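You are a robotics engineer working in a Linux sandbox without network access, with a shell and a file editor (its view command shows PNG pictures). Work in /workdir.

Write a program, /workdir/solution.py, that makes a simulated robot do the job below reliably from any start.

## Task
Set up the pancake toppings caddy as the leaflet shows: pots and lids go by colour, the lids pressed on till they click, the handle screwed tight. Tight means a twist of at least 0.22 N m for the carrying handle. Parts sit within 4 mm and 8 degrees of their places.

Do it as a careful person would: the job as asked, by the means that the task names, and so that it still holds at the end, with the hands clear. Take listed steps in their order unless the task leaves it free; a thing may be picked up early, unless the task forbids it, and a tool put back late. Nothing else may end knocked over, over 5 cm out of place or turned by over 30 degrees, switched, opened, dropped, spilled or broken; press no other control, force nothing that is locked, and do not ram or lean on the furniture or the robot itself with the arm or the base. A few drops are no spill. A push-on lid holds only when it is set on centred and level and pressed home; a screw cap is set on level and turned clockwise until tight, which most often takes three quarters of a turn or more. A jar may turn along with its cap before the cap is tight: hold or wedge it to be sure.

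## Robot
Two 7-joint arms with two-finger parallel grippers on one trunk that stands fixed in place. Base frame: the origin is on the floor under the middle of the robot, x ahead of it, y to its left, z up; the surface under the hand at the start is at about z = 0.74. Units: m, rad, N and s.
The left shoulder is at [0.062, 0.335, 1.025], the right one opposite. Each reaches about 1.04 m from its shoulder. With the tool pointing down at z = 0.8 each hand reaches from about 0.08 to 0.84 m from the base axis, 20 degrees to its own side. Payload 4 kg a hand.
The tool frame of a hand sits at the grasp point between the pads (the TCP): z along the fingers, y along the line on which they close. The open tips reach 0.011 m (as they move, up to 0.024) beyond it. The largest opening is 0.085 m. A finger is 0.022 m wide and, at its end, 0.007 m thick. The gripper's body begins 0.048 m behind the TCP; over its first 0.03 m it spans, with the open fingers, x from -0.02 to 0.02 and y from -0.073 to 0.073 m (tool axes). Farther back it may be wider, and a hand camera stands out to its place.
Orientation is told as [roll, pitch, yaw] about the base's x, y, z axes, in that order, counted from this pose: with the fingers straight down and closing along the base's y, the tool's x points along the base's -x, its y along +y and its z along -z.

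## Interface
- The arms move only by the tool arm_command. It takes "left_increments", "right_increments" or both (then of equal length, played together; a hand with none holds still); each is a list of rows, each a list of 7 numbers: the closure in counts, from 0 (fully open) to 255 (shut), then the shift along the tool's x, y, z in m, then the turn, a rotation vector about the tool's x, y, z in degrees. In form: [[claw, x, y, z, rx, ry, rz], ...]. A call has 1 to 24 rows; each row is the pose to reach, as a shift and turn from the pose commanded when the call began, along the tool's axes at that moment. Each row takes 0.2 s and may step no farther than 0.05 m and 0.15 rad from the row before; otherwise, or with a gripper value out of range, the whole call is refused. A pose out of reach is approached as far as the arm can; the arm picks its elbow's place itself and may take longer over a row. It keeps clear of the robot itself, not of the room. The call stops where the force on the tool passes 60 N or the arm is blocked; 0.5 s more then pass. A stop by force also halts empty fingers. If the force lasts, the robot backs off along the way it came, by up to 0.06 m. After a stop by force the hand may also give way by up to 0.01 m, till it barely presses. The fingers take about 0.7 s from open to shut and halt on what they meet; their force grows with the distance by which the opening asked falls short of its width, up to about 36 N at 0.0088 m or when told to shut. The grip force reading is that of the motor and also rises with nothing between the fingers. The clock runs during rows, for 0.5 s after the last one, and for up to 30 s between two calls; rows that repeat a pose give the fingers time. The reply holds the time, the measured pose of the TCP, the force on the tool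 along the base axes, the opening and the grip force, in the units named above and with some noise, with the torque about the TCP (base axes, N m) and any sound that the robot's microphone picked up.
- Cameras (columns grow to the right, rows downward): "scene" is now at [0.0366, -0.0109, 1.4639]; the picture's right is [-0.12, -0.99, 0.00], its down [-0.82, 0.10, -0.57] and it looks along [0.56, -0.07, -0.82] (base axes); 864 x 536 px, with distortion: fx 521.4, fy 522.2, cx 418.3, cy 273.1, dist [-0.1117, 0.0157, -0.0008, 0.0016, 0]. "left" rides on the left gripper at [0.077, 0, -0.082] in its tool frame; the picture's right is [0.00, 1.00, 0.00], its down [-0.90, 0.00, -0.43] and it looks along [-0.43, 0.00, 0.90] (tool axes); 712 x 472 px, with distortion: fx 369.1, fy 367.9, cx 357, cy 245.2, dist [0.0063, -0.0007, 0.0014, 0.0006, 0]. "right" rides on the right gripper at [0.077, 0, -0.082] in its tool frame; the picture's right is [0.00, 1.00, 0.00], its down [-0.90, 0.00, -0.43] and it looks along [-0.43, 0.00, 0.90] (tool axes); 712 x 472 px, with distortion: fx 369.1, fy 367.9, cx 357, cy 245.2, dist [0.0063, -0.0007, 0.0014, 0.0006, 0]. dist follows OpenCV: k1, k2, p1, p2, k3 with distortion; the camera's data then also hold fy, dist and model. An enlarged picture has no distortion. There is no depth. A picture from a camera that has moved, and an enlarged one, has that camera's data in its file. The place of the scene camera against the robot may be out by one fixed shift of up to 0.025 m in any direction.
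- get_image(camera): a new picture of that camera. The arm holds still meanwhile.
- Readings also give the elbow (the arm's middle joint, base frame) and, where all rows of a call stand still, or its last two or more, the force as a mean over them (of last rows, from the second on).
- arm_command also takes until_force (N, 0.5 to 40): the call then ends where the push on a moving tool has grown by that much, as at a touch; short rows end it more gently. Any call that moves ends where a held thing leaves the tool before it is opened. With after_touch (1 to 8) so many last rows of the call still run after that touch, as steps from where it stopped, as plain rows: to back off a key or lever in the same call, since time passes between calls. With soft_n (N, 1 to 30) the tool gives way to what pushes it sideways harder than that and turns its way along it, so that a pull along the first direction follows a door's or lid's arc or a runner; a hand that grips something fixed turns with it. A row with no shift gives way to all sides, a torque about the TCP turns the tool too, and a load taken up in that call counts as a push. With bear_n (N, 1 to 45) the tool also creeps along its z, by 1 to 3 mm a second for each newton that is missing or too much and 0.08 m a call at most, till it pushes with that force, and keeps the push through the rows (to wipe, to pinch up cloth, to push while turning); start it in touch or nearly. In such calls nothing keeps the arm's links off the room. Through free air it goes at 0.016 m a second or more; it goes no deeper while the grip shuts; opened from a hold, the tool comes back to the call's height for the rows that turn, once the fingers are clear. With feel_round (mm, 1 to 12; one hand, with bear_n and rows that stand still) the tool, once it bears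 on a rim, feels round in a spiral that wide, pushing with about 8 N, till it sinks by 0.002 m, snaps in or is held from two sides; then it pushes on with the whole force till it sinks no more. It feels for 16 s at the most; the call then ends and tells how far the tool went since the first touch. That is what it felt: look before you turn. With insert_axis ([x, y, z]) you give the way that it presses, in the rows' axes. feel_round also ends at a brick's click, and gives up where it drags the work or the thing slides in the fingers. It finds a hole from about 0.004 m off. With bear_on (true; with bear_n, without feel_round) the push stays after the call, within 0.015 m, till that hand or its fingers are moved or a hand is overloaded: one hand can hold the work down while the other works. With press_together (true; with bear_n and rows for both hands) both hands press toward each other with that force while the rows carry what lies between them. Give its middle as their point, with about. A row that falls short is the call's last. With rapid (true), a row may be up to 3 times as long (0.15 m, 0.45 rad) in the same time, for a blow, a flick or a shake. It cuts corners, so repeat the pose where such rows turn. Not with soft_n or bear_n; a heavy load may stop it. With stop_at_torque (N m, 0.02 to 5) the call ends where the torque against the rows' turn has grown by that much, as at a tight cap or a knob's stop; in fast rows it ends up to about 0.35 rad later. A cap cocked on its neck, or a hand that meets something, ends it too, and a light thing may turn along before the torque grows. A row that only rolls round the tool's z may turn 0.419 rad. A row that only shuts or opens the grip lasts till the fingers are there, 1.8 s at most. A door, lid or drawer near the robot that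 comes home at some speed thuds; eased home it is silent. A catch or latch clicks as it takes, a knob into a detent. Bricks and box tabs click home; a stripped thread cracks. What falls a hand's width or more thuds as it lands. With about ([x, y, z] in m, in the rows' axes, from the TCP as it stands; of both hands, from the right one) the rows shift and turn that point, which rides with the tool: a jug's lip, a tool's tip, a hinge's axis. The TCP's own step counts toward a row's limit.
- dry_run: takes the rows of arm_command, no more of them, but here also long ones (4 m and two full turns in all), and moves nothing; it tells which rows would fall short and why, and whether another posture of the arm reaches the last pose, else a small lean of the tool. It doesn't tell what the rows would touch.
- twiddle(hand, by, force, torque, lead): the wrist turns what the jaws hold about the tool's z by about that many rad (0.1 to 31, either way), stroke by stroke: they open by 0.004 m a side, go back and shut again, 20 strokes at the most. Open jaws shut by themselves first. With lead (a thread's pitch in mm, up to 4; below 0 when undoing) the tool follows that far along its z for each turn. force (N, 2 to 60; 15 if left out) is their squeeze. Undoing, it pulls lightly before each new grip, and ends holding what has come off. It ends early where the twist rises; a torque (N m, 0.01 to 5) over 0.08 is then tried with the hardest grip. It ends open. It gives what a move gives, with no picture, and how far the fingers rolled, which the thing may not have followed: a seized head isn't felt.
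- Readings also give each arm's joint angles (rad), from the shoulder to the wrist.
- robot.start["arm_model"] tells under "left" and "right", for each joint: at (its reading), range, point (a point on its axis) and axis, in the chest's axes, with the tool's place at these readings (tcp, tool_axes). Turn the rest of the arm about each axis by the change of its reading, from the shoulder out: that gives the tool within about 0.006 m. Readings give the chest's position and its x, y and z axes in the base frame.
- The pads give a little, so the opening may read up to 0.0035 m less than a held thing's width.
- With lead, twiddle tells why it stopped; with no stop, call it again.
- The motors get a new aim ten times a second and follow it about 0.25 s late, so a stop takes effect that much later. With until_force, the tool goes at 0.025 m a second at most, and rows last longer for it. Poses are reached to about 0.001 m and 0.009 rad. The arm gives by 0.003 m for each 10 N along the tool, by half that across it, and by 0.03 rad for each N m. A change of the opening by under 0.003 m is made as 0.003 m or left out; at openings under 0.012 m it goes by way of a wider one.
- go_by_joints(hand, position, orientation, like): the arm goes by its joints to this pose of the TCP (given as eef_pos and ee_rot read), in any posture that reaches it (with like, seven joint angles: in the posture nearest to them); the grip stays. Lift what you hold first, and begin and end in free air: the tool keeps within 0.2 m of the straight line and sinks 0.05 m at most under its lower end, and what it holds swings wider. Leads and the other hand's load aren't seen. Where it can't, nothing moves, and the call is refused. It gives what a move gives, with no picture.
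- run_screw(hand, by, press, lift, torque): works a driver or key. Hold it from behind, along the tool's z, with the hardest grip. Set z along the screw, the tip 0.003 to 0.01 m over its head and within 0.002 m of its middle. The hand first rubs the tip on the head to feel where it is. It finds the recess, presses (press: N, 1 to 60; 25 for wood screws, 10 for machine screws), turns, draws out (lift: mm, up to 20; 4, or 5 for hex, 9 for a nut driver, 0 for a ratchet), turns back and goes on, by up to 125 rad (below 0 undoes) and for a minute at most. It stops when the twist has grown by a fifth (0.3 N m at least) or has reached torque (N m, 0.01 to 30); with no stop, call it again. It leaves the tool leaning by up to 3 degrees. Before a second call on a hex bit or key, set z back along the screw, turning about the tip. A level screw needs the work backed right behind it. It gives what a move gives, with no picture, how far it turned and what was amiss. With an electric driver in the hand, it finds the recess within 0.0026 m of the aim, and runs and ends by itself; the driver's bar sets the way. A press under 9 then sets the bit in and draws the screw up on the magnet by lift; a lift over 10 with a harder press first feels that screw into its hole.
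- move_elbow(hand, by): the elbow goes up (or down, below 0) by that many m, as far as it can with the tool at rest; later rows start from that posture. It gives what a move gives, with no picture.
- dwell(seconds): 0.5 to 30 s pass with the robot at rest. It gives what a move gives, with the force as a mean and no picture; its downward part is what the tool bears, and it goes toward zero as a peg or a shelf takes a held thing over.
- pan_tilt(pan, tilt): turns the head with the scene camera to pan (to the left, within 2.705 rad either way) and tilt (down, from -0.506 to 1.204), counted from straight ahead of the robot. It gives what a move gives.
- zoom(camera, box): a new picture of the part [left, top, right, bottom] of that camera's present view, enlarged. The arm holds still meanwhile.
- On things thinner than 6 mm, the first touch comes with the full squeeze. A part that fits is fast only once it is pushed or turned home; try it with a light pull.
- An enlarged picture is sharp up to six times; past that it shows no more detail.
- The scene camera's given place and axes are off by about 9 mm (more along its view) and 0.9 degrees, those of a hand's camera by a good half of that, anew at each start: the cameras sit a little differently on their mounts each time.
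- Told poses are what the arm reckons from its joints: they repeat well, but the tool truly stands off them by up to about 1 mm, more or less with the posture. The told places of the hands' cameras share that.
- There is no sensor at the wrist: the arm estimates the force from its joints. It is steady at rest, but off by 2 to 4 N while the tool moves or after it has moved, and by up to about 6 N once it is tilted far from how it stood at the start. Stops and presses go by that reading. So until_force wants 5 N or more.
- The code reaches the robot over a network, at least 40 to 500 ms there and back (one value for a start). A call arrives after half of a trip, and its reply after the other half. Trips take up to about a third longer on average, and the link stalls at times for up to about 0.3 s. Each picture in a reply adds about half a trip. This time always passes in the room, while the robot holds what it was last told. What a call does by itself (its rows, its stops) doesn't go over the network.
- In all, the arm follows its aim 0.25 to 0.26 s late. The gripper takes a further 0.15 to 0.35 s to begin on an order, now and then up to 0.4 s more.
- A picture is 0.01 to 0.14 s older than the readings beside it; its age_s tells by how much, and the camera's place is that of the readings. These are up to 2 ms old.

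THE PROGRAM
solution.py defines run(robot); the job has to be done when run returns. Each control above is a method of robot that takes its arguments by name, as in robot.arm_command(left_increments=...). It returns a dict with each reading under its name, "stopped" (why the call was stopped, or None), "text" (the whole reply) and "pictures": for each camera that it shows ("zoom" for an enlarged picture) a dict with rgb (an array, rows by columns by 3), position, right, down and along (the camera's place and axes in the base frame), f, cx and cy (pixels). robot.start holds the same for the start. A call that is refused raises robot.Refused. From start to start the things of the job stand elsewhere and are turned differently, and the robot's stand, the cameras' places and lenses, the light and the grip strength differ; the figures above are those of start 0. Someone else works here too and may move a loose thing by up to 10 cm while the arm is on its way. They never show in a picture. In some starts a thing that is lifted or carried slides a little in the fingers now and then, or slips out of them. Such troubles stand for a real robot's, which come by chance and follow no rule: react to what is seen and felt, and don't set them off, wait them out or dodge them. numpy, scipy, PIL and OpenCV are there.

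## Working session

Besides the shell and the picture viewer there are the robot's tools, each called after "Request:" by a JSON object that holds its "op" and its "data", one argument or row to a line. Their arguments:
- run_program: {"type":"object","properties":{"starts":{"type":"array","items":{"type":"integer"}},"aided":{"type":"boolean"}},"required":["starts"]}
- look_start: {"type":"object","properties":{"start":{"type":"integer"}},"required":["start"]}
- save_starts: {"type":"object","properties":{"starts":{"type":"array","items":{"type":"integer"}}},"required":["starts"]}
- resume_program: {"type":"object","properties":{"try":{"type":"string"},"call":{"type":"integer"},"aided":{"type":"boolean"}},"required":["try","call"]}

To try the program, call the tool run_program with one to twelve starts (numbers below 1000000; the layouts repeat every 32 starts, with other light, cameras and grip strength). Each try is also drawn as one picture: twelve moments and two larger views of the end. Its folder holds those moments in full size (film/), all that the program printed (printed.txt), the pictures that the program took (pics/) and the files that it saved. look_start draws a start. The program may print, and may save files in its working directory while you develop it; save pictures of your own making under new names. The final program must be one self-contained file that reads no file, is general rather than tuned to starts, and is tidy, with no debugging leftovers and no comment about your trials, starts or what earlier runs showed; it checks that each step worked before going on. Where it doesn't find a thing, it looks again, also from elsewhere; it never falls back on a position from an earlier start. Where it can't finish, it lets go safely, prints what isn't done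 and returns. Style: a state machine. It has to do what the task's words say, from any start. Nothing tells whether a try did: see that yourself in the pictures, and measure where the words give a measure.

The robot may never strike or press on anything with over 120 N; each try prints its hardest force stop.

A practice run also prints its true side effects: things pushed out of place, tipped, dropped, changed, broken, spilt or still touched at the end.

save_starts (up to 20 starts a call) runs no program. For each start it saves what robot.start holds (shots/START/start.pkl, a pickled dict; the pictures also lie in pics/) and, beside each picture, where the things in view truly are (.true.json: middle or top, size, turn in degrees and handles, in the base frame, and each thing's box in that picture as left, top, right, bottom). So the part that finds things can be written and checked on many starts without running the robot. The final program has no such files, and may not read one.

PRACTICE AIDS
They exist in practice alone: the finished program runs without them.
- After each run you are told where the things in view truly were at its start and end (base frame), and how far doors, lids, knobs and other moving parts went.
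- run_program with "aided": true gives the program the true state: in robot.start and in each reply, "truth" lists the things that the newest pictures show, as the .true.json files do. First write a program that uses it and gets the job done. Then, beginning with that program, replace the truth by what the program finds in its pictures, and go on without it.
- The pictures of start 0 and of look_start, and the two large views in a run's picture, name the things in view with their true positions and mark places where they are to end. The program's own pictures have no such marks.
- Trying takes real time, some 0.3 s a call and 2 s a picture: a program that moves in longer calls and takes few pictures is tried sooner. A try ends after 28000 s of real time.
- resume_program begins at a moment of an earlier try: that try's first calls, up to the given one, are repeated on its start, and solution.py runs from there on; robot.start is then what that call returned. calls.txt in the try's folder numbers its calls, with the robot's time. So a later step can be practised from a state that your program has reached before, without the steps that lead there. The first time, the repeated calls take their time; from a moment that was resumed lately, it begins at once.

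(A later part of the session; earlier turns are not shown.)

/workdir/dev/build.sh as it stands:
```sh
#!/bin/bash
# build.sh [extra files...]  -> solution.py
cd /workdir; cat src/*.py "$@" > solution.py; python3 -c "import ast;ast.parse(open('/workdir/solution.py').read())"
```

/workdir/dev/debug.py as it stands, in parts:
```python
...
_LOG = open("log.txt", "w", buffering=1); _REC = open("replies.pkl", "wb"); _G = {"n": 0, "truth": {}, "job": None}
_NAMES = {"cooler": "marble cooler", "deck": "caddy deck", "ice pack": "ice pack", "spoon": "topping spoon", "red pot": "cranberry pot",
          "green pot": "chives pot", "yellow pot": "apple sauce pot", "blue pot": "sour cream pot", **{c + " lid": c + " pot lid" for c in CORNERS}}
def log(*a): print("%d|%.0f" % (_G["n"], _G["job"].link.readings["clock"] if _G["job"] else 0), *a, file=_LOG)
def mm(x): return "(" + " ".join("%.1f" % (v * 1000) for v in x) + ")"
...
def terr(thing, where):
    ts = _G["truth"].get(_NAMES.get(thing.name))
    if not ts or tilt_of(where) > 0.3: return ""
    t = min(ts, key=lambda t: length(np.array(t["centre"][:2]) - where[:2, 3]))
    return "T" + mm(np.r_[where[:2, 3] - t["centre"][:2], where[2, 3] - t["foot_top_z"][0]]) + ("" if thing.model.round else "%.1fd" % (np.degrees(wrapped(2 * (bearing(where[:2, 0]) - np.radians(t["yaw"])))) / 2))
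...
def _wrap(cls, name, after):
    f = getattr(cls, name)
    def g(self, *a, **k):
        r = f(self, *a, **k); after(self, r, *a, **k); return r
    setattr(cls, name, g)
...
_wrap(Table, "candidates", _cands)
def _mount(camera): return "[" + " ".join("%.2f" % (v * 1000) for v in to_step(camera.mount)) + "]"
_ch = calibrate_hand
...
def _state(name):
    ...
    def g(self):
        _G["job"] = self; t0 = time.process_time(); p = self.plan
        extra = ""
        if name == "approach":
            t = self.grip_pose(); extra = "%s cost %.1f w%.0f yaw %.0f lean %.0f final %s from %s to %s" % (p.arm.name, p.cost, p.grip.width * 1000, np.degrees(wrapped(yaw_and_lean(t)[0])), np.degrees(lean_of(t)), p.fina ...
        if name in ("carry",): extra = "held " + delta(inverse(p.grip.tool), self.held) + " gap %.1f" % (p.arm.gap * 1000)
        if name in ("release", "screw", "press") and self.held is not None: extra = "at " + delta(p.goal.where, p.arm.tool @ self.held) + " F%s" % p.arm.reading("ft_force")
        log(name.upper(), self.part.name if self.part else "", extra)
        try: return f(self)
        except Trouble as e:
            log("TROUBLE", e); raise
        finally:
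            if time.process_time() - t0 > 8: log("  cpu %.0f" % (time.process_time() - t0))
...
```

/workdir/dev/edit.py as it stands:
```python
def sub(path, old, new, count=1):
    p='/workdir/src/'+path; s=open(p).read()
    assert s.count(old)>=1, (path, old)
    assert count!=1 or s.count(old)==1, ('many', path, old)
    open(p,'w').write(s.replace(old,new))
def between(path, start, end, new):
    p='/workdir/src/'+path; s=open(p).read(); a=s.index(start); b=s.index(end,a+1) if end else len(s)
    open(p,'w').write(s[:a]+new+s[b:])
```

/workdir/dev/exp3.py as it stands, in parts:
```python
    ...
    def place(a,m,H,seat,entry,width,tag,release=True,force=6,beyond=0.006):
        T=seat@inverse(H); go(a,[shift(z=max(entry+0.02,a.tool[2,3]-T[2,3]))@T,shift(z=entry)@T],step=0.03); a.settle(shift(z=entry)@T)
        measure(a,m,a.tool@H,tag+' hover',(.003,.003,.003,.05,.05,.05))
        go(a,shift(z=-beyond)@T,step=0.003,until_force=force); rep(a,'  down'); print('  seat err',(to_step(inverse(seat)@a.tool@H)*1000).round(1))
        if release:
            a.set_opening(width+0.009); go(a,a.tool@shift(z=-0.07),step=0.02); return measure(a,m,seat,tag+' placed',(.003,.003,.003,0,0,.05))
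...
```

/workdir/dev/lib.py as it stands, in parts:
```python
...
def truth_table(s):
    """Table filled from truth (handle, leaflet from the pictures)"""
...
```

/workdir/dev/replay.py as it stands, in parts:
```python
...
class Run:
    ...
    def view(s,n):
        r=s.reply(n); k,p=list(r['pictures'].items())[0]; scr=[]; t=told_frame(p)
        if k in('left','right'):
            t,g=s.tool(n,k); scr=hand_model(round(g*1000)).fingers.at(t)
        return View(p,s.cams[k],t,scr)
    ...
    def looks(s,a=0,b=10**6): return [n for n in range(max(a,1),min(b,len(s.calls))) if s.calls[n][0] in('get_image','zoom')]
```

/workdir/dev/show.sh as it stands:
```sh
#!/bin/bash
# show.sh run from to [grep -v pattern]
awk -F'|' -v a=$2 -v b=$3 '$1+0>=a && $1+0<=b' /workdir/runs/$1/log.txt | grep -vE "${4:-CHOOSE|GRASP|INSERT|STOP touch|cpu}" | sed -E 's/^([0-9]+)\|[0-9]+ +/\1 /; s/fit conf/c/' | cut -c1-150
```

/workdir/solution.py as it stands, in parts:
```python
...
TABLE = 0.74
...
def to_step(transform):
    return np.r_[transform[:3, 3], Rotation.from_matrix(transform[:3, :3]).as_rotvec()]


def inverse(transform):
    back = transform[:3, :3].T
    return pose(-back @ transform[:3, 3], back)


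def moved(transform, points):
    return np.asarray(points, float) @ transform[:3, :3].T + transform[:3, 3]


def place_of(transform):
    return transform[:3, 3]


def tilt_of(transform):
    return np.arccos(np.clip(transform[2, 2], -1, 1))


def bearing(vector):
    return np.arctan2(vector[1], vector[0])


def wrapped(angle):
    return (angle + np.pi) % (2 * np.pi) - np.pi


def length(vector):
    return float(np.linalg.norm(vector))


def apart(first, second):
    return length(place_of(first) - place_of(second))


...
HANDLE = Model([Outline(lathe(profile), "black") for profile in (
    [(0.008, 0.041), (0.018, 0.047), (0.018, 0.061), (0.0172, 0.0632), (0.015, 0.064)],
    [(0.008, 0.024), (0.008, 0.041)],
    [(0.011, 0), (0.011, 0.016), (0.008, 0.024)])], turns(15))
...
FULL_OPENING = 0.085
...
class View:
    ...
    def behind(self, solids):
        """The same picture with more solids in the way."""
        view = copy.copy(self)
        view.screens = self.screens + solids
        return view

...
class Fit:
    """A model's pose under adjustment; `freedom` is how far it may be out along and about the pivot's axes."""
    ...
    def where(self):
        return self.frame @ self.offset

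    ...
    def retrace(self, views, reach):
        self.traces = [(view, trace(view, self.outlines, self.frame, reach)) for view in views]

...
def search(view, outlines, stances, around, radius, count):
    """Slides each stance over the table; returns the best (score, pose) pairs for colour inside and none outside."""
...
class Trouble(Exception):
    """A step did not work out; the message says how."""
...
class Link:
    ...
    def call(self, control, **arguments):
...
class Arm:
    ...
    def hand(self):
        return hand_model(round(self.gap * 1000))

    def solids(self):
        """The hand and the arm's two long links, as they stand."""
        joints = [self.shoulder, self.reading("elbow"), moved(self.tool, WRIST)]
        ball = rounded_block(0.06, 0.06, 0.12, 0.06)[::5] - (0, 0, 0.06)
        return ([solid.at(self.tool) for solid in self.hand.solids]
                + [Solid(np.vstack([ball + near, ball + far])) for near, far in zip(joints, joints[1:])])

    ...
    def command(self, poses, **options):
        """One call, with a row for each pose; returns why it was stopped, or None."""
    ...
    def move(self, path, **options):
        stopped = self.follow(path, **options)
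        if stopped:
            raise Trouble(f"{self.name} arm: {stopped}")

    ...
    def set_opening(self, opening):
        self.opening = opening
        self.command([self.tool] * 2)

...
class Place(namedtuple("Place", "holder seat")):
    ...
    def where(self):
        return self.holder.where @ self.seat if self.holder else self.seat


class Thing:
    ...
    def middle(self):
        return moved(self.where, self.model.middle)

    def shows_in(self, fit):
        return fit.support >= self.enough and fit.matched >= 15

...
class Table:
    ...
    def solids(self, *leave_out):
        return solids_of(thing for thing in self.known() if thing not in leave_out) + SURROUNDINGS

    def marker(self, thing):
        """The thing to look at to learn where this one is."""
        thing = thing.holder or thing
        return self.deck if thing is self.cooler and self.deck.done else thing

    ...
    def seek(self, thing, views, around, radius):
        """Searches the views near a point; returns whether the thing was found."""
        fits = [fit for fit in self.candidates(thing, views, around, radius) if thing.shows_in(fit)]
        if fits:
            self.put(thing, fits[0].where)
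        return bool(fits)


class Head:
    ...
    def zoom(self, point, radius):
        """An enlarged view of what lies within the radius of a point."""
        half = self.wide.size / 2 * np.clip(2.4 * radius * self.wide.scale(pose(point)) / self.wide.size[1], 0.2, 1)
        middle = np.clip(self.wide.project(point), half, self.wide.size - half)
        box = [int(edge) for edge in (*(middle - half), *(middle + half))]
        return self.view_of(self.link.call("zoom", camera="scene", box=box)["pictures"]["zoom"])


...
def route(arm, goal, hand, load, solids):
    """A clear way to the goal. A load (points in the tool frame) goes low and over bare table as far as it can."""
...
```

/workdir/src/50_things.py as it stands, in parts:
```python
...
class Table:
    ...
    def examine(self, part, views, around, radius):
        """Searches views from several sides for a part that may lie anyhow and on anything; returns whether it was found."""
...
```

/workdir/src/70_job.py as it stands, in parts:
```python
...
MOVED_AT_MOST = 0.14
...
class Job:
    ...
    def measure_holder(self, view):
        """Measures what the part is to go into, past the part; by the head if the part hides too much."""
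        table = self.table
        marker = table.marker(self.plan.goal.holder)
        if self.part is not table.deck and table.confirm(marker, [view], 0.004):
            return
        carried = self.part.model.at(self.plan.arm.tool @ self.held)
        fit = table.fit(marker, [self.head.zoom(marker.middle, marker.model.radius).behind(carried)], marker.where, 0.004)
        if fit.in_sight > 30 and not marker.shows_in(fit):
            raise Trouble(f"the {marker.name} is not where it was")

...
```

```bash
cd /workdir && cat > /tmp/e4.py <<'EOF'
exec(open('/workdir/dev/edit.py').read())
J='70_job.py'
sub(J,'''        fit = table.fit(marker, [self.head.zoom(marker.middle, marker.model.radius).behind(carried)], marker.where, 0.004)
        if fit.in_sight > 30 and not marker.shows_in(fit):
            raise Trouble(f"the {marker.name} is not where it was")''','''        views = [view, self.head.zoom(marker.middle, marker.model.radius + 0.03).behind(carried)]
        fit = table.fit(marker, views[1:], marker.where, 0.004)
        if fit.in_sight > 30 and not marker.shows_in(fit) and not table.seek(marker, views, marker.middle, MOVED_AT_MOST):
            raise Trouble(f"the {marker.name} is not where it was")''')
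EOF
python3 /tmp/e4.py
python3 - <<'EOF'
p='/workdir/dev/debug.py'; s=open(p).read()
s=s.replace('''"spoon": "topping spoon",''','''"spoon": "topping spoon", "handle": "carrying handle",''')
s=s.replace('''    if not ts or tilt_of(where) > 0.3: return ""
''','''    if not ts: return ""
    c = moved(where, thing.model.middle); t = min(ts, key=lambda t: length(np.array(t["centre"]) - c))
    if tilt_of(where) > 0.1 or t.get("tilt", 0) > 5: return "C" + mm(c - t["centre"]) + " tilt %.0f/%s z%.0f" % (np.degrees(tilt_of(where)), t.get("tilt"), (t["centre"][2] - TABLE) * 1000)
''')
s=s.replace('''def _mount(camera)''','''def _exam(self, r, part, views, around, radius):
    log("  exam", part.name, radius, mm(around[:2]), r, *([mm(part.middle), terr(part, part.where)] if r else [[(t["centre"], t.get("tilt")) for t in _G["truth"].get(_NAMES.get(part.name), [])][:4]]))
_wrap(Table, "examine", _exam)
_wrap(Table, "measure_spin", lambda self, r, spoon, views: log("  spin", r, "%.1f" % np.degrees(bearing(spoon.where[:, 0])), "true", [t["yaw"] for t in _G["truth"].get("topping spoon", []) if length(np.array(t["centre"]) - spoon.middle) < 0.02]))
def _mount(camera)''')
s=s.replace('''        log(name.upper(),''','''        if name in ("choose", "recover"):
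            T = self.table
            pickle.dump(dict(cams=[(c.mount, c.told_mount, c.white) for c in (self.arms[0].camera, self.arms[1].camera, self.head.camera)],
                things=[(t.place and (T.things.index(t.holder) if t.holder else None, t.place.seat), getattr(t, "done", None), self.troubles[t]) for t in T.things],
                openings=[a.opening for a in self.arms], part=self.part and T.things.index(self.part), state=name, model=self.link.robot.start.get("arm_model"), shoulders=[a.shoulder for a in self.arms]), open("state_%d_%s.pkl" % (_G["n"], name), "wb"))
        log(name.upper(),''')
open(p,'w').write(s)
open('/workdir/dev/drops.py','w').write('''

# ---- practice drops: the gripper is opened in mid-carry ----
_rng = np.random.default_rng(); _travel = Job.travel
def _dropping(self, arm, goal):
    part = self.part
    if self.held is None or arm is not self.plan.arm or apart(arm.tool, goal) < 0.08 or self.troubles[part] or getattr(part, "dropped", False):
        return _travel(self, arm, goal)
    part.dropped = True
    if _rng.random() > DROP.get(part.step, 0): return _travel(self, arm, goal)
    way = route(arm, goal, arm.hand.skin, moved(self.held, part.model.skin), self.table.solids())
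    poses, last = [], arm.tool
    for t in way: poses += between(last, t, 0.03, 0.14); last = t
    cut = int(len(poses) * _rng.uniform(*DROP.get("range", (0.1, 1.0))))
    head, tail = poses[:max(cut - 12, 0)], poses[max(cut - 12, 0):cut + 4]
    if head: arm.move(head, step=0.031, angle_step=0.141)
    back = inverse(arm.tool); first_open = max(min(cut, 12) - 2, 0)
    claw = lambda w: float(np.clip(round(255 * (1 - w / FULL_OPENING)), 0, 255))
    rows = [[claw(arm.opening if i < first_open else self.plan.grip.width + 0.008), *s[:3].tolist(), *np.degrees(s[3:]).tolist()] for i, s in enumerate(to_step(back @ t) for t in tail)]
    self.link.call("arm_command", **{arm.name + "_increments": rows}); arm.command([arm.tool] * 3); arm.set_opening(arm.opening)
    log("DROPPED", part.name, "%d/%d" % (cut, len(poses)), mm(place_of(poses[min(cut, len(poses) - 1)] @ self.held)))
    raise Trouble("practice drop")
Job.travel = _dropping
''')
EOF
echo 'DROP = {2: 0.3, 3: 0.4, 4: 0.4, 5: 0.3, 6: 0.3, 7: 0.6}' > /tmp/cfg.py && dev/build.sh dev/debug.py /tmp/cfg.py dev/drops.py && python3 -m pyflakes solution.py 2>/dev/null | head
cat > dev/t43.py <<'EOF'
# examine() on recorded handle sightings (two hand views) against the pose the run went on with
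exec(open('/workdir/dev/replay.py').read())
import time
for name in sys.argv[1:]:
    R=Run(name); s=int(name.split('start')[1]); T=truth_table(s)[0]; h=T.parts[3]
    for p in T.parts[:3]: p.place=None
    m=re.search(r'(\d+)\|\d+ +APPROACH handle',R.log); L=R.looks(int(m[1])+1)[:2]; views=[R.view(n) for n in L]
    w0=h.where; t=time.time(); ok=T.examine(h,views,h.middle,0.06)
    f=Fit(HANDLE,h.where,np.zeros(6),tumbled=True); f.retrace([v.behind(T.solids(h)) for v in views],0.001)
    print(name,ok,'%.1fs'%(time.time()-t),(h.middle-moved(w0,HANDLE.middle))*1000,'tilt %.1f'%np.degrees(tilt_of(h.where)),'dyaw %.1f'%np.degrees(wrapped(bearing(h.where[:,2])-bearing(w0[:,2]))),'z %.1f'%((h.middle[2]-TABLE)*1000),'sup %.2f/%d'%(f.support,f.in_sight))
EOF
python3 dev/t43.py 016_start{0,1,2,4,6,10,11,15} 015_start{3,5,7,8,9}
```

```text
016_start0 True 2.9s [ 1.1374 -0.7376  0.9422] tilt 83.9 dyaw 0.9 z 16.2 sup 0.75/216
016_start1 True 2.8s [-0.5154  0.1602  0.6475] tilt 82.6 dyaw -1.3 z 15.8 sup 0.78/206
016_start2 True 2.8s [ 0.0416 -2.3634  0.8904] tilt 81.1 dyaw 1.6 z 16.6 sup 0.75/204
016_start4 True 2.8s [-0.6465  0.1649  0.46  ] tilt 82.1 dyaw 0.1 z 15.6 sup 0.62/198
016_start6 False 2.9s [0. 0. 0.] tilt 81.3 dyaw 0.0 z 15.1 sup 0.20/205
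016_start10 True 2.8s [0.3692 1.2955 0.8996] tilt 81.3 dyaw -0.7 z 16.2 sup 0.76/206
016_start11 True 2.9s [ 0.7889 -0.4444  2.2718] tilt 82.0 dyaw 0.2 z 17.5 sup 0.79/219
016_start15 True 2.8s [-1.2652 -0.795   0.5622] tilt 80.9 dyaw 0.8 z 15.8 sup 0.78/211
015_start3 True 2.7s [-1.6187 -0.8796 -1.3843] tilt 91.3 dyaw 0.5 z 19.4 sup 0.72/144
015_start5 True 2.9s [-8.5871  1.2478 -0.2911] tilt 71.5 dyaw 6.7 z 20.9 sup 0.77/197
015_start7 True 2.9s [-0.572  -1.5688  0.13  ] tilt 71.7 dyaw 1.4 z 20.9 sup 0.76/200
015_start8 True 2.8s [-0.5257  0.3445  0.6895] tilt 81.5 dyaw -0.2 z 16.0 sup 0.83/204
015_start9 True 2.8s [-37.1699  32.2052   0.9859] tilt 81.4 dyaw -14.9 z 16.3 sup 0.83/202
```

```bash
cd /workdir && n=$(grep -m1 "APPROACH handle" runs/016_start6/log.txt | cut -d'|' -f1); dev/show.sh 016_start6 $n $((n+14)); grep "cand handle" runs/016_start6/log.txt | cut -c1-120
```

```text
128 APPROACH handle right cost 9.1 w36 yaw -138 lean 27 final False from (662.8 249.2 754.8) to (360.0 -160.0 740.0)
135 cand handle 0.04 0.11/163@(654.4 247.8) 0.10/163@(654.3 247.5) 0.16/189@(598.6 217.8)
135 c handle 0.65/206 (-1.0 -0.0 -0.7)2.2d 
137 c handle 0.53/92 (-0.3 0.5 -0.2)0.8d 
4|9   cand handle None 1.00/36@(709.2 275.2) 0.33/40@(679.0 228.5)
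32|73   cand handle None 1.00/36@(687.8 271.4) 0.33/40@(658.0 224.9) 0.00/10@(992.1 367.9)
33|73   cand handle 0.04 0.65/95@(686.2 270.6) 0.30/105@(594.6 244.1)
135|252   cand handle 0.04 0.11/163@(654.4 247.8) 0.10/163@(654.3 247.5) 0.16/189@(598.6 217.8)
```

Request:
{"op": "run_program", "data": {
  "starts": [1,3,8,12],
  "aided": true
}}

```text
start 1: the program ran to its end; ended at 1543 s after 714 calls; force stops 0; side effects: none; picture: runs/017_start1/film.png
truly, at the start (base frame, m): marble cooler middle [0.49, 0.01, 0.783], turned 69.0 degrees; ice pack middle [0.735, 0.08, 0.748], turned 0.0 degrees; ice pack middle [0.687, -0.074, 0.748], turned 170.0 degrees; sour cream pot middle [0.769, -0.29, 0.766], turned -69.0 degrees; apple sauce pot middle [0.549, -0.192, 0.766], turned -146.0 degrees; chives pot middle [0.698, -0.203, 0.766], turned -78.0 degrees; cranberry pot middle [0.647, -0.308, 0.766], turned -57.0 degrees; caddy deck middle [0.489, 0.353, 0.754], turned -174.0 degrees; topping spoon middle [0.73, 0.443, 0.809], turned -81.0 degrees; topping spoon middle [0.737, 0.394, 0.809], turned -81.0 degrees; topping spoon middle [0.745, 0.344, 0.809], turned -81.0 degrees; topping spoon middle [0.752, 0.295, 0.809], turned -81.0 degrees; blue pot lid middle [0.774, -0.427, 0.752], turned -23.0 degrees; yellow pot lid middle [0.468, -0.341, 0.752], turned 170.0 degrees; green pot lid middle [0.496, -0.468, 0.752], turned -141.0 degrees; red pot lid middle [0.453, -0.198, 0.752], turned -100.0 degrees
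truly, at the end (base frame, m): marble cooler middle [0.49, 0.01, 0.783], turned 69.0 degrees; sour cream pot middle [0.436, -0.022, 0.797], turned -27.0 degrees; apple sauce pot middle [0.471, 0.071, 0.797], turned -97.0 degrees; chives pot middle [0.509, -0.05, 0.797], turned -15.0 degrees; cranberry pot middle [0.545, 0.044, 0.797], turned -28.0 degrees; caddy deck middle [0.49, 0.01, 0.799], turned 69.0 degrees; topping spoon middle [0.42, -0.064, 0.815], turned 67.0 degrees; topping spoon middle [0.492, -0.092, 0.815], turned 68.0 degrees; topping spoon middle [0.651, 0.362, 0.746], turned 65.0 degrees; topping spoon middle [0.561, 0.085, 0.815], turned 69.0 degrees; blue pot lid middle [0.436, -0.022, 0.828], turned 12.0 degrees; yellow pot lid middle [0.471, 0.071, 0.828], turned -124.0 degrees; green pot lid middle [0.509, -0.05, 0.828], turned -86.0 degrees; red pot lid middle [0.545, 0.044, 0.828], turned -75.0 degrees; carrying handle middle [0.49, 0.01, 0.846], turned -94.0 degrees; end cap middle [0.505, 0.495, 0.748], turned -90.0 degrees
green lid: practice drop
spoon: practice drop
spoon: no grip gets it to its place
spoon: no grip gets it to its place
spoon: no grip gets it to its place
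spoon: no grip gets it to its place
spoon: no grip gets it to its place
spoon: no grip gets it to its place
spoon: no grip gets it to its place
spoon: no grip gets it to its place
spoon: no grip gets it to its place
Not done: spoon

start 3: the program ran to its end; ended at 3044 s after 1167 calls; force stops 0; side effects: none; picture: runs/017_start3/film.png
truly, at the start (base frame, m): marble cooler middle [0.582, -0.031, 0.783], turned -102.0 degrees; ice pack middle [0.735, 0.087, 0.748], turned 0.0 degrees; ice pack middle [0.735, -0.08, 0.748], turned 0.0 degrees; sour cream pot middle [0.708, -0.293, 0.766], turned 16.0 degrees; apple sauce pot middle [0.54, -0.21, 0.766], turned -98.0 degrees; chives pot middle [0.701, -0.216, 0.766], turned -88.0 degrees; cranberry pot middle [0.619, -0.304, 0.766], turned -74.0 degrees; caddy deck middle [0.466, 0.266, 0.754], turned 18.0 degrees; topping spoon middle [0.745, 0.436, 0.809], turned -87.0 degrees; topping spoon middle [0.747, 0.386, 0.809], turned -87.0 degrees; topping spoon middle [0.75, 0.336, 0.809], turned -87.0 degrees; topping spoon middle [0.752, 0.286, 0.809], turned -87.0 degrees; blue pot lid middle [0.892, -0.339, 0.752], turned -65.0 degrees; yellow pot lid middle [0.528, -0.299, 0.752], turned -50.0 degrees; green pot lid middle [0.694, -0.45, 0.752], turned -75.0 degrees; red pot lid middle [0.331, -0.202, 0.752], turned -127.0 degrees
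truly, at the end (base frame, m): marble cooler middle [0.582, -0.03, 0.783], turned -102.0 degrees; sour cream pot middle [0.532, -0.071, 0.797], turned 52.0 degrees; apple sauce pot middle [0.555, 0.027, 0.797], turned -68.0 degrees; chives pot middle [0.61, -0.085, 0.797], turned -151.0 degrees; cranberry pot middle [0.63, 0.012, 0.797], turned -38.0 degrees; caddy deck middle [0.582, -0.029, 0.799], turned 78.0 degrees; topping spoon middle [0.4, -0.066, 0.746], turned -172.0 degrees; topping spoon middle [0.582, 0.197, 0.746], turned -20.0 degrees; topping spoon middle [0.75, 0.336, 0.809], turned -87.0 degrees; topping spoon middle [0.752, 0.286, 0.809], turned -87.0 degrees; blue pot lid middle [0.532, -0.071, 0.828], turned -17.0 degrees; yellow pot lid middle [0.555, 0.027, 0.828], turned 7.0 degrees; green pot lid middle [0.61, -0.085, 0.828], turned -75.0 degrees; red pot lid middle [0.63, 0.012, 0.828], turned -69.0 degrees; carrying handle middle [0.582, -0.03, 0.846], turned -171.0 degrees; end cap middle [0.505, 0.495, 0.748], turned -90.0 degrees
handle: practice drop
yellow pot: practice drop
green pot: it is no longer between the fingers
blue pot: practice drop
red lid: practice drop
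spoon: practice drop
spoon: practice drop
spoon: no grip gets it to its place
spoon: no grip gets it to its place
spoon: no grip gets it to its place
spoon: no grip gets it to its place
spoon: no grip gets it to its place
spoon: no grip gets it to its place
spoon: no grip gets it to its place
spoon: no grip gets it to its place
spoon: no grip gets it to its place
Not done: spoon, spoon, spoon, spoon

start 8: the program ran to its end; ended at 2616 s after 1175 calls; force stops 0; side effects: none; picture: runs/017_start8/film.png
truly, at the start (base frame, m): marble cooler middle [0.554, 0.0, 0.783], turned -176.0 degrees; ice pack middle [0.749, 0.07, 0.748], turned 5.0 degrees; ice pack middle [0.721, -0.082, 0.748], turned 2.0 degrees; sour cream pot middle [0.753, -0.286, 0.766], turned 10.0 degrees; apple sauce pot middle [0.597, -0.19, 0.766], turned -121.0 degrees; chives pot middle [0.701, -0.198, 0.766], turned -83.0 degrees; cranberry pot middle [0.677, -0.284, 0.766], turned -101.0 degrees; caddy deck middle [0.444, 0.3, 0.754], turned 132.0 degrees; topping spoon middle [0.66, 0.398, 0.809], turned -83.0 degrees; topping spoon middle [0.666, 0.348, 0.809], turned -83.0 degrees; topping spoon middle [0.672, 0.299, 0.809], turned -83.0 degrees; topping spoon middle [0.677, 0.249, 0.809], turned -83.0 degrees; blue pot lid middle [0.729, -0.392, 0.752], turned -57.0 degrees; yellow pot lid middle [0.382, -0.317, 0.752], turned -127.0 degrees; green pot lid middle [0.513, -0.332, 0.752], turned -107.0 degrees; red pot lid middle [0.372, -0.135, 0.752], turned 168.0 degrees
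truly, at the end (base frame, m): marble cooler middle [0.554, 0.0, 0.783], turned -176.0 degrees; sour cream pot middle [0.607, -0.035, 0.797], turned -24.0 degrees; apple sauce pot middle [0.506, -0.041, 0.797], turned -103.0 degrees; chives pot middle [0.601, 0.043, 0.797], turned -68.0 degrees; cranberry pot middle [0.502, 0.037, 0.797], turned -127.0 degrees; caddy deck middle [0.554, 0.001, 0.799], turned -176.0 degrees; topping spoon middle [0.457, 0.034, 0.815], turned -176.0 degrees; topping spoon middle [0.452, 0.245, 0.746], turned 133.0 degrees; topping spoon middle [0.672, 0.299, 0.809], turned -83.0 degrees; topping spoon middle [0.678, 0.249, 0.809], turned -83.0 degrees; blue pot lid middle [0.607, -0.035, 0.828], turned -36.0 degrees; yellow pot lid middle [0.506, -0.041, 0.828], turned -92.0 degrees; green pot lid middle [0.601, 0.043, 0.828], turned -79.0 degrees; red pot lid middle [0.502, 0.037, 0.828], turned 173.0 degrees; carrying handle middle [0.554, 0.0, 0.846], turned 168.0 degrees; end cap middle [0.505, 0.495, 0.748], turned -90.0 degrees
deck: practice drop
handle: it is no longer between the fingers
handle: it is no longer between the fingers
spoon: practice drop
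spoon: the deck is nowhere to be seen
spoon: the deck is nowhere to be seen
spoon: the deck is nowhere to be seen
spoon: the deck is nowhere to be seen
spoon: the deck is nowhere to be seen
spoon: the deck is nowhere to be seen
spoon: the deck is nowhere to be seen
spoon: the deck is nowhere to be seen
spoon: the deck is nowhere to be seen
Not done: spoon, spoon, spoon

start 12: the program ran to its end; ended at 3022 s after 1081 calls; force stops 0; side effects: none; picture: runs/017_start12/film.png
truly, at the start (base frame, m): marble cooler middle [0.467, 0.053, 0.783], turned 30.0 degrees; ice pack middle [0.72, 0.143, 0.748], turned 15.0 degrees; ice pack middle [0.704, -0.034, 0.748], turned -25.0 degrees; sour cream pot middle [0.789, -0.267, 0.766], turned 106.0 degrees; apple sauce pot middle [0.627, -0.194, 0.766], turned 128.0 degrees; chives pot middle [0.714, -0.154, 0.766], turned -98.0 degrees; cranberry pot middle [0.653, -0.336, 0.766], turned 49.0 degrees; caddy deck middle [0.478, 0.316, 0.754], turned 7.0 degrees; topping spoon middle [0.661, 0.495, 0.809], turned -85.0 degrees; topping spoon middle [0.666, 0.445, 0.809], turned -85.0 degrees; topping spoon middle [0.67, 0.395, 0.809], turned -85.0 degrees; topping spoon middle [0.675, 0.345, 0.809], turned -85.0 degrees; blue pot lid middle [0.658, -0.43, 0.752], turned -167.0 degrees; yellow pot lid middle [0.387, -0.148, 0.752], turned -127.0 degrees; green pot lid middle [0.522, -0.311, 0.752], turned 120.0 degrees; red pot lid middle [0.523, -0.154, 0.752], turned -79.0 degrees
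truly, at the end (base frame, m): marble cooler middle [0.467, 0.053, 0.783], turned 30.0 degrees; sour cream pot middle [0.405, 0.061, 0.797], turned 112.0 degrees; apple sauce pot middle [0.49, 0.112, 0.797], turned 173.0 degrees; chives pot middle [0.444, -0.005, 0.797], turned -67.0 degrees; cranberry pot middle [0.53, 0.045, 0.797], turned 62.0 degrees; caddy deck middle [0.467, 0.053, 0.799], turned 31.0 degrees; topping spoon middle [0.661, 0.495, 0.809], turned -85.0 degrees; topping spoon middle [0.666, 0.445, 0.809], turned -85.0 degrees; topping spoon middle [0.67, 0.395, 0.809], turned -85.0 degrees; topping spoon middle [0.675, 0.345, 0.809], turned -85.0 degrees; blue pot lid middle [0.658, -0.43, 0.752], turned -167.0 degrees; yellow pot lid middle [0.514, 0.091, 0.825], turned -121.0 degrees; green pot lid middle [0.522, -0.311, 0.752], turned 120.0 degrees; red pot lid middle [0.523, -0.154, 0.752], turned -79.0 degrees; carrying handle middle [0.467, 0.053, 0.846], turned -117.0 degrees; end cap middle [0.505, 0.545, 0.748], turned -90.0 degrees
ice pack: practice drop
yellow pot: practice drop
yellow lid: practice drop
yellow lid: the yellow lid is nowhere to be seen
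yellow lid: the yellow lid is nowhere to be seen
yellow lid: the yellow lid is nowhere to be seen
yellow lid: the yellow lid is nowhere to be seen
yellow lid: the yellow lid is nowhere to be seen
yellow lid: the yellow lid is nowhere to be seen
yellow lid: the yellow lid is nowhere to be seen
yellow lid: the yellow lid is nowhere to be seen
yellow lid: the yellow lid is nowhere to be seen
Not done: red lid, green lid, yellow lid, blue lid, spoon, spoon, spoon, spoon
```

```bash
cd /workdir && for s in 1 3 8 12; do echo "== $s"; grep -E "DROPPED|exam|TROUBLE|spin" runs/017_start$s/log.txt | sed -E 's/^([0-9]+)\|[0-9]+ +/\1 /' | cut -c1-170 | awk '!(/TROUBLE no grip/ && seen++>0)' | head -26; done
```

```text
== 1
129 exam handle 0.06 (739.7 185.6) True (741.4 186.1 756.7) 
159 exam handle 0.06 (480.0 320.0) True (481.3 316.0 755.9) 
365 DROPPED green lid 19/21 (508.7 -50.2 841.0)
365 TROUBLE practice drop
376 exam green lid 0.2 (563.2 -95.8) True (506.5 -96.9 821.8) C(0.5 0.1 -0.2) tilt 26/29 z82
383 exam green lid 0.06 (506.5 -96.9) True (506.1 -96.6 821.5) C(0.1 0.4 -0.5) tilt 28/29 z82
391 exam green lid 0.06 (506.1 -96.6) True (506.0 -96.5 821.3) C(0.0 0.5 -0.7) tilt 28/29 z82
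480 spin True 67.3 true [67.0]
511 spin True 68.3 true [68.0]
523 DROPPED spoon 3/26 (688.1 368.2 802.1)
523 TROUBLE practice drop
534 exam spoon 0.2 (650.4 362.7) True (650.6 362.1 744.3) C(-0.4 0.1 -1.7) tilt 85/90 z6
541 exam spoon 0.06 (650.6 362.1) True (649.7 362.1 746.3) C(-1.3 0.1 0.3) tilt 88/90 z6
567 spin True 69.2 true [69.0]
568 TROUBLE no grip gets it to its place
577 exam spoon 0.2 (650.2 362.7) True (650.2 362.0 746.3) C(-0.8 -0.0 0.3) tilt 88/90 z6
584 exam spoon 0.06 (650.2 362.0) True (650.0 361.9 746.7) C(-1.0 -0.1 0.7) tilt 88/90 z6
594 exam spoon 0.2 (650.4 362.8) True (650.3 361.9 746.3) C(-0.7 -0.1 0.3) tilt 88/90 z6
601 exam spoon 0.06 (650.3 361.9) True (650.1 362.3 746.2) C(-0.9 0.3 0.2) tilt 88/90 z6
611 exam spoon 0.2 (650.5 362.8) True (650.1 361.7 746.4) C(-0.9 -0.3 0.4) tilt 88/90 z6
618 exam spoon 0.06 (650.1 361.7) True (650.9 362.2 746.3) C(-0.1 0.2 0.3) tilt 87/90 z6
625 exam spoon 0.06 (650.9 362.2) True (650.3 362.1 746.1) C(-0.7 0.1 0.1) tilt 88/90 z6
637 exam spoon 0.2 (650.4 362.6) True (650.2 362.0 746.5) C(-0.8 -0.0 0.5) tilt 88/90 z6
644 exam spoon 0.06 (650.2 362.0) True (650.3 362.0 746.0) C(-0.7 -0.0 -0.0) tilt 87/90 z6
654 exam spoon 0.2 (650.4 362.7) True (650.2 361.9 746.7) C(-0.8 -0.1 0.7) tilt 89/90 z6
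661 exam spoon 0.06 (650.2 361.9) True (651.1 363.7 742.9) C(0.1 1.7 -3.1) tilt 88/90 z6
== 3
137 exam handle 0.06 (738.8 239.9) True (738.6 244.2 757.3) 
154 DROPPED handle 14/32 (494.6 247.4 779.8)
154 TROUBLE practice drop
170 exam handle 0.2 (507.1 228.1) True (507.1 227.5 756.0) 
177 exam handle 0.06 (507.1 227.5) True (507.0 227.3 755.7) 
191 exam handle 0.06 (507.0 227.3) True (507.8 228.0 755.9) C(-0.2 0.0 -0.1) tilt 82/82 z16
261 DROPPED yellow pot 11/15 (510.0 7.8 821.2)
261 TROUBLE practice drop
278 exam yellow pot 0.2 (461.2 475.0) False [([0.501, -0.038, 0.823], 0)]
285 exam yellow pot 0.2 (521.0 486.0) False [([0.501, -0.038, 0.823], 0)]
292 exam yellow pot 0.2 (750.0 300.0) False [([0.501, -0.038, 0.823], 0)]
299 exam yellow pot 0.2 (750.0 50.0) False [([0.501, -0.038, 0.823], 0)]
308 exam yellow pot 0.2 (750.0 -200.0) False [([0.501, -0.038, 0.823], 0)]
315 exam yellow pot 0.2 (750.0 -450.0) False [([0.501, -0.038, 0.823], 0)]
323 exam yellow pot 0.2 (450.0 300.0) False [([0.501, -0.038, 0.823], 0)]
329 exam yellow pot 0.2 (450.0 50.0) True (500.7 -39.0 823.5) T(0.0 -1.0 0.5)
335 exam yellow pot 0.06 (500.7 -39.0) True (500.5 -38.3 822.9) T(-0.2 -0.0 -0.1)
343 exam yellow pot 0.06 (500.5 -38.3) True (500.6 -38.5 822.9) T(-0.1 -0.3 -0.1)
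408 TROUBLE it is no longer between the fingers
424 exam green pot 0.2 (714.5 -146.8) True (716.1 -147.1 766.0) T(0.1 -0.1 0.0)
444 DROPPED blue pot 9/16 (559.9 -183.2 827.5)
444 TROUBLE practice drop
460 exam green pot 0.2 (714.2 -146.8) True (715.9 -147.0 766.0) T(-0.1 -0.0 0.0)
470 exam blue pot 0.2 (586.1 -215.7) True (583.4 -213.4 766.0) T(0.4 -0.4 0.0)
542 DROPPED red lid 4/24 (371.1 -114.7 768.0)
542 TROUBLE practice drop
== 8
113 DROPPED deck 1/17 (448.6 288.9 790.3)
113 TROUBLE practice drop
123 exam deck 0.2 (444.9 298.5) True (444.8 298.4 754.5) T(-0.2 -0.6 0.0)-0.4d
175 exam handle 0.06 (763.8 243.9) True (763.8 244.5 755.9) 
208 exam handle 0.06 (480.0 -200.0) True (480.7 -199.7 756.0) 
237 TROUBLE it is no longer between the fingers
252 exam handle 0.2 (421.0 122.7) True (420.5 122.3 756.3) 
259 exam handle 0.06 (420.5 122.3) True (420.0 122.7 756.2) 
271 exam handle 0.06 (420.0 122.7) True (420.0 122.7 756.3) 
280 TROUBLE it is no longer between the fingers
296 exam handle 0.2 (421.0 122.7) True (420.2 122.3 756.5) 
303 exam handle 0.06 (420.2 122.3) True (420.2 122.5 756.1) 
315 exam handle 0.06 (420.2 122.5) True (420.2 122.7 756.3) 
616 spin True -175.3 true [-176.0]
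633 DROPPED spoon 11/30 (455.6 279.4 768.0)
633 TROUBLE practice drop
695 TROUBLE the deck is nowhere to be seen
755 TROUBLE the deck is nowhere to be seen
815 TROUBLE the deck is nowhere to be seen
875 TROUBLE the deck is nowhere to be seen
934 TROUBLE the deck is nowhere to be seen
995 TROUBLE the deck is nowhere to be seen
1054 TROUBLE the deck is nowhere to be seen
1115 TROUBLE the deck is nowhere to be seen
1174 TROUBLE the deck is nowhere to be seen
== 12
91 DROPPED ice pack 14/15 (510.2 78.2 776.0)
91 TROUBLE practice drop
102 exam ice pack 0.2 (519.6 76.8) True (508.8 76.0 764.3) T(-0.8 -0.4 1.8)-0.2d
108 exam ice pack 0.06 (508.8 76.0) True (508.6 76.2 764.3) T(-1.0 -0.1 1.9)-0.2d
129 exam ice pack 0.06 (508.6 76.2) True (508.7 76.3 764.3) T(-0.9 0.0 1.8)-0.2d
187 exam handle 0.06 (635.0 237.9) True (635.9 237.8 756.1) 
257 DROPPED yellow pot 13/19 (564.5 67.6 827.5)
257 TROUBLE practice drop
276 exam yellow pot 0.2 (640.4 32.8) True (585.5 29.8 824.2) T(-1.1 0.5 1.2)
282 exam yellow pot 0.06 (585.5 29.8) True (585.8 29.7 823.5) T(-0.5 0.1 0.5)
294 exam yellow pot 0.06 (585.8 29.7) True (586.4 30.9 823.7) T(0.8 1.4 0.7)
399 DROPPED yellow lid 21/23 (490.2 112.7 866.6)
399 TROUBLE practice drop
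412 exam yellow lid 0.2 (525.9 540.1) False [([0.514, 0.091, 0.825], 37)]
419 exam yellow lid 0.2 (486.8 556.4) False [([0.514, 0.091, 0.825], 37)]
426 exam yellow lid 0.2 (514.9 572.8) False [([0.514, 0.091, 0.825], 37)]
433 exam yellow lid 0.2 (750.0 300.0) False [([0.514, 0.091, 0.825], 37)]
440 exam yellow lid 0.2 (750.0 50.0) False [([0.514, 0.091, 0.825], 37)]
449 exam yellow lid 0.2 (750.0 -200.0) False [([0.514, 0.091, 0.825], 37)]
456 exam yellow lid 0.2 (750.0 -450.0) False [([0.514, 0.091, 0.825], 37)]
463 exam yellow lid 0.2 (450.0 300.0) False [([0.514, 0.091, 0.825], 37)]
471 exam yellow lid 0.2 (450.0 -200.0) False [([0.514, 0.091, 0.825], 37)]
477 exam yellow lid 0.2 (450.0 -450.0) False [([0.514, 0.091, 0.825], 37)]
477 TROUBLE the yellow lid is nowhere to be seen
487 exam yellow lid 0.2 (525.4 539.7) False [([0.514, 0.091, 0.825], 37)]
494 exam yellow lid 0.2 (486.2 556.2) False [([0.514, 0.091, 0.825], 37)]
```

```bash
cd /workdir && wc -l src/* && ls dev runs | head -150
```

```text
   18 src/00_head.py
  159 src/10_geometry.py
  141 src/20_models.py
  448 src/30_vision.py
  225 src/40_arm.py
  380 src/50_things.py
  185 src/60_planning.py
  439 src/70_job.py
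 1995 total
dev:
base.py
build.sh
cal.py
colors.py
coolers.pkl
debug.py
drop.py
drops.py
edit.py
exp1.py
exp2.py
exp3.py
gather.py
handles.pkl
joints.py
lib.py
mont.py
mounts.pkl
mounts2.pkl
mounts3.pkl
mover.py
replay.py
short.py
show.sh
slides.py
spoons.pkl
spyaw.py
t1.py
t10.py
t11.py
t12.py
t13.py
t14.py
t15.py
t16.py
t17.py
t18.py
t19.py
t2.py
t20.py
t21.py
t22.py
t23.py
t24.py
t25.py
t26.py
t27.py
t28.py
t29.py
t3.py
t30.py
t31.py
t32.py
t33.py
t34.py
t35.py
t36.py
t37.py
t38.py
t39.py
t4.py
t40.py
t41.py
t42.py
t43.py
t5.py
t6.py
t7.py
t8.py
t9.py

runs:
002_start1
003_start0
004_start0
005_start1
005_start2
005_start3
005_start4
005_start5
005_start6
005_start7
005_start8
006_start0
006_start10
006_start11
006_start12
006_start13
006_start14
006_start15
006_start9
007_start0
008_start2
009_start6
010_start6
011_start6
012_start1
012_start6
013_start1
013_start10
013_start14
013_start15
013_start3
013_start4
013_start5
013_start9
014_start1
014_start10
014_start4
014_start6
015_start0
015_start11
015_start12
015_start13
015_start15
015_start2
015_start3
015_start4
015_start5
015_start7
015_start8
015_start9
016_start0
016_start1
016_start10
016_start11
016_start15
016_start2
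016_start4
016_start6
017_start1
017_start12
017_start3
017_start8
```

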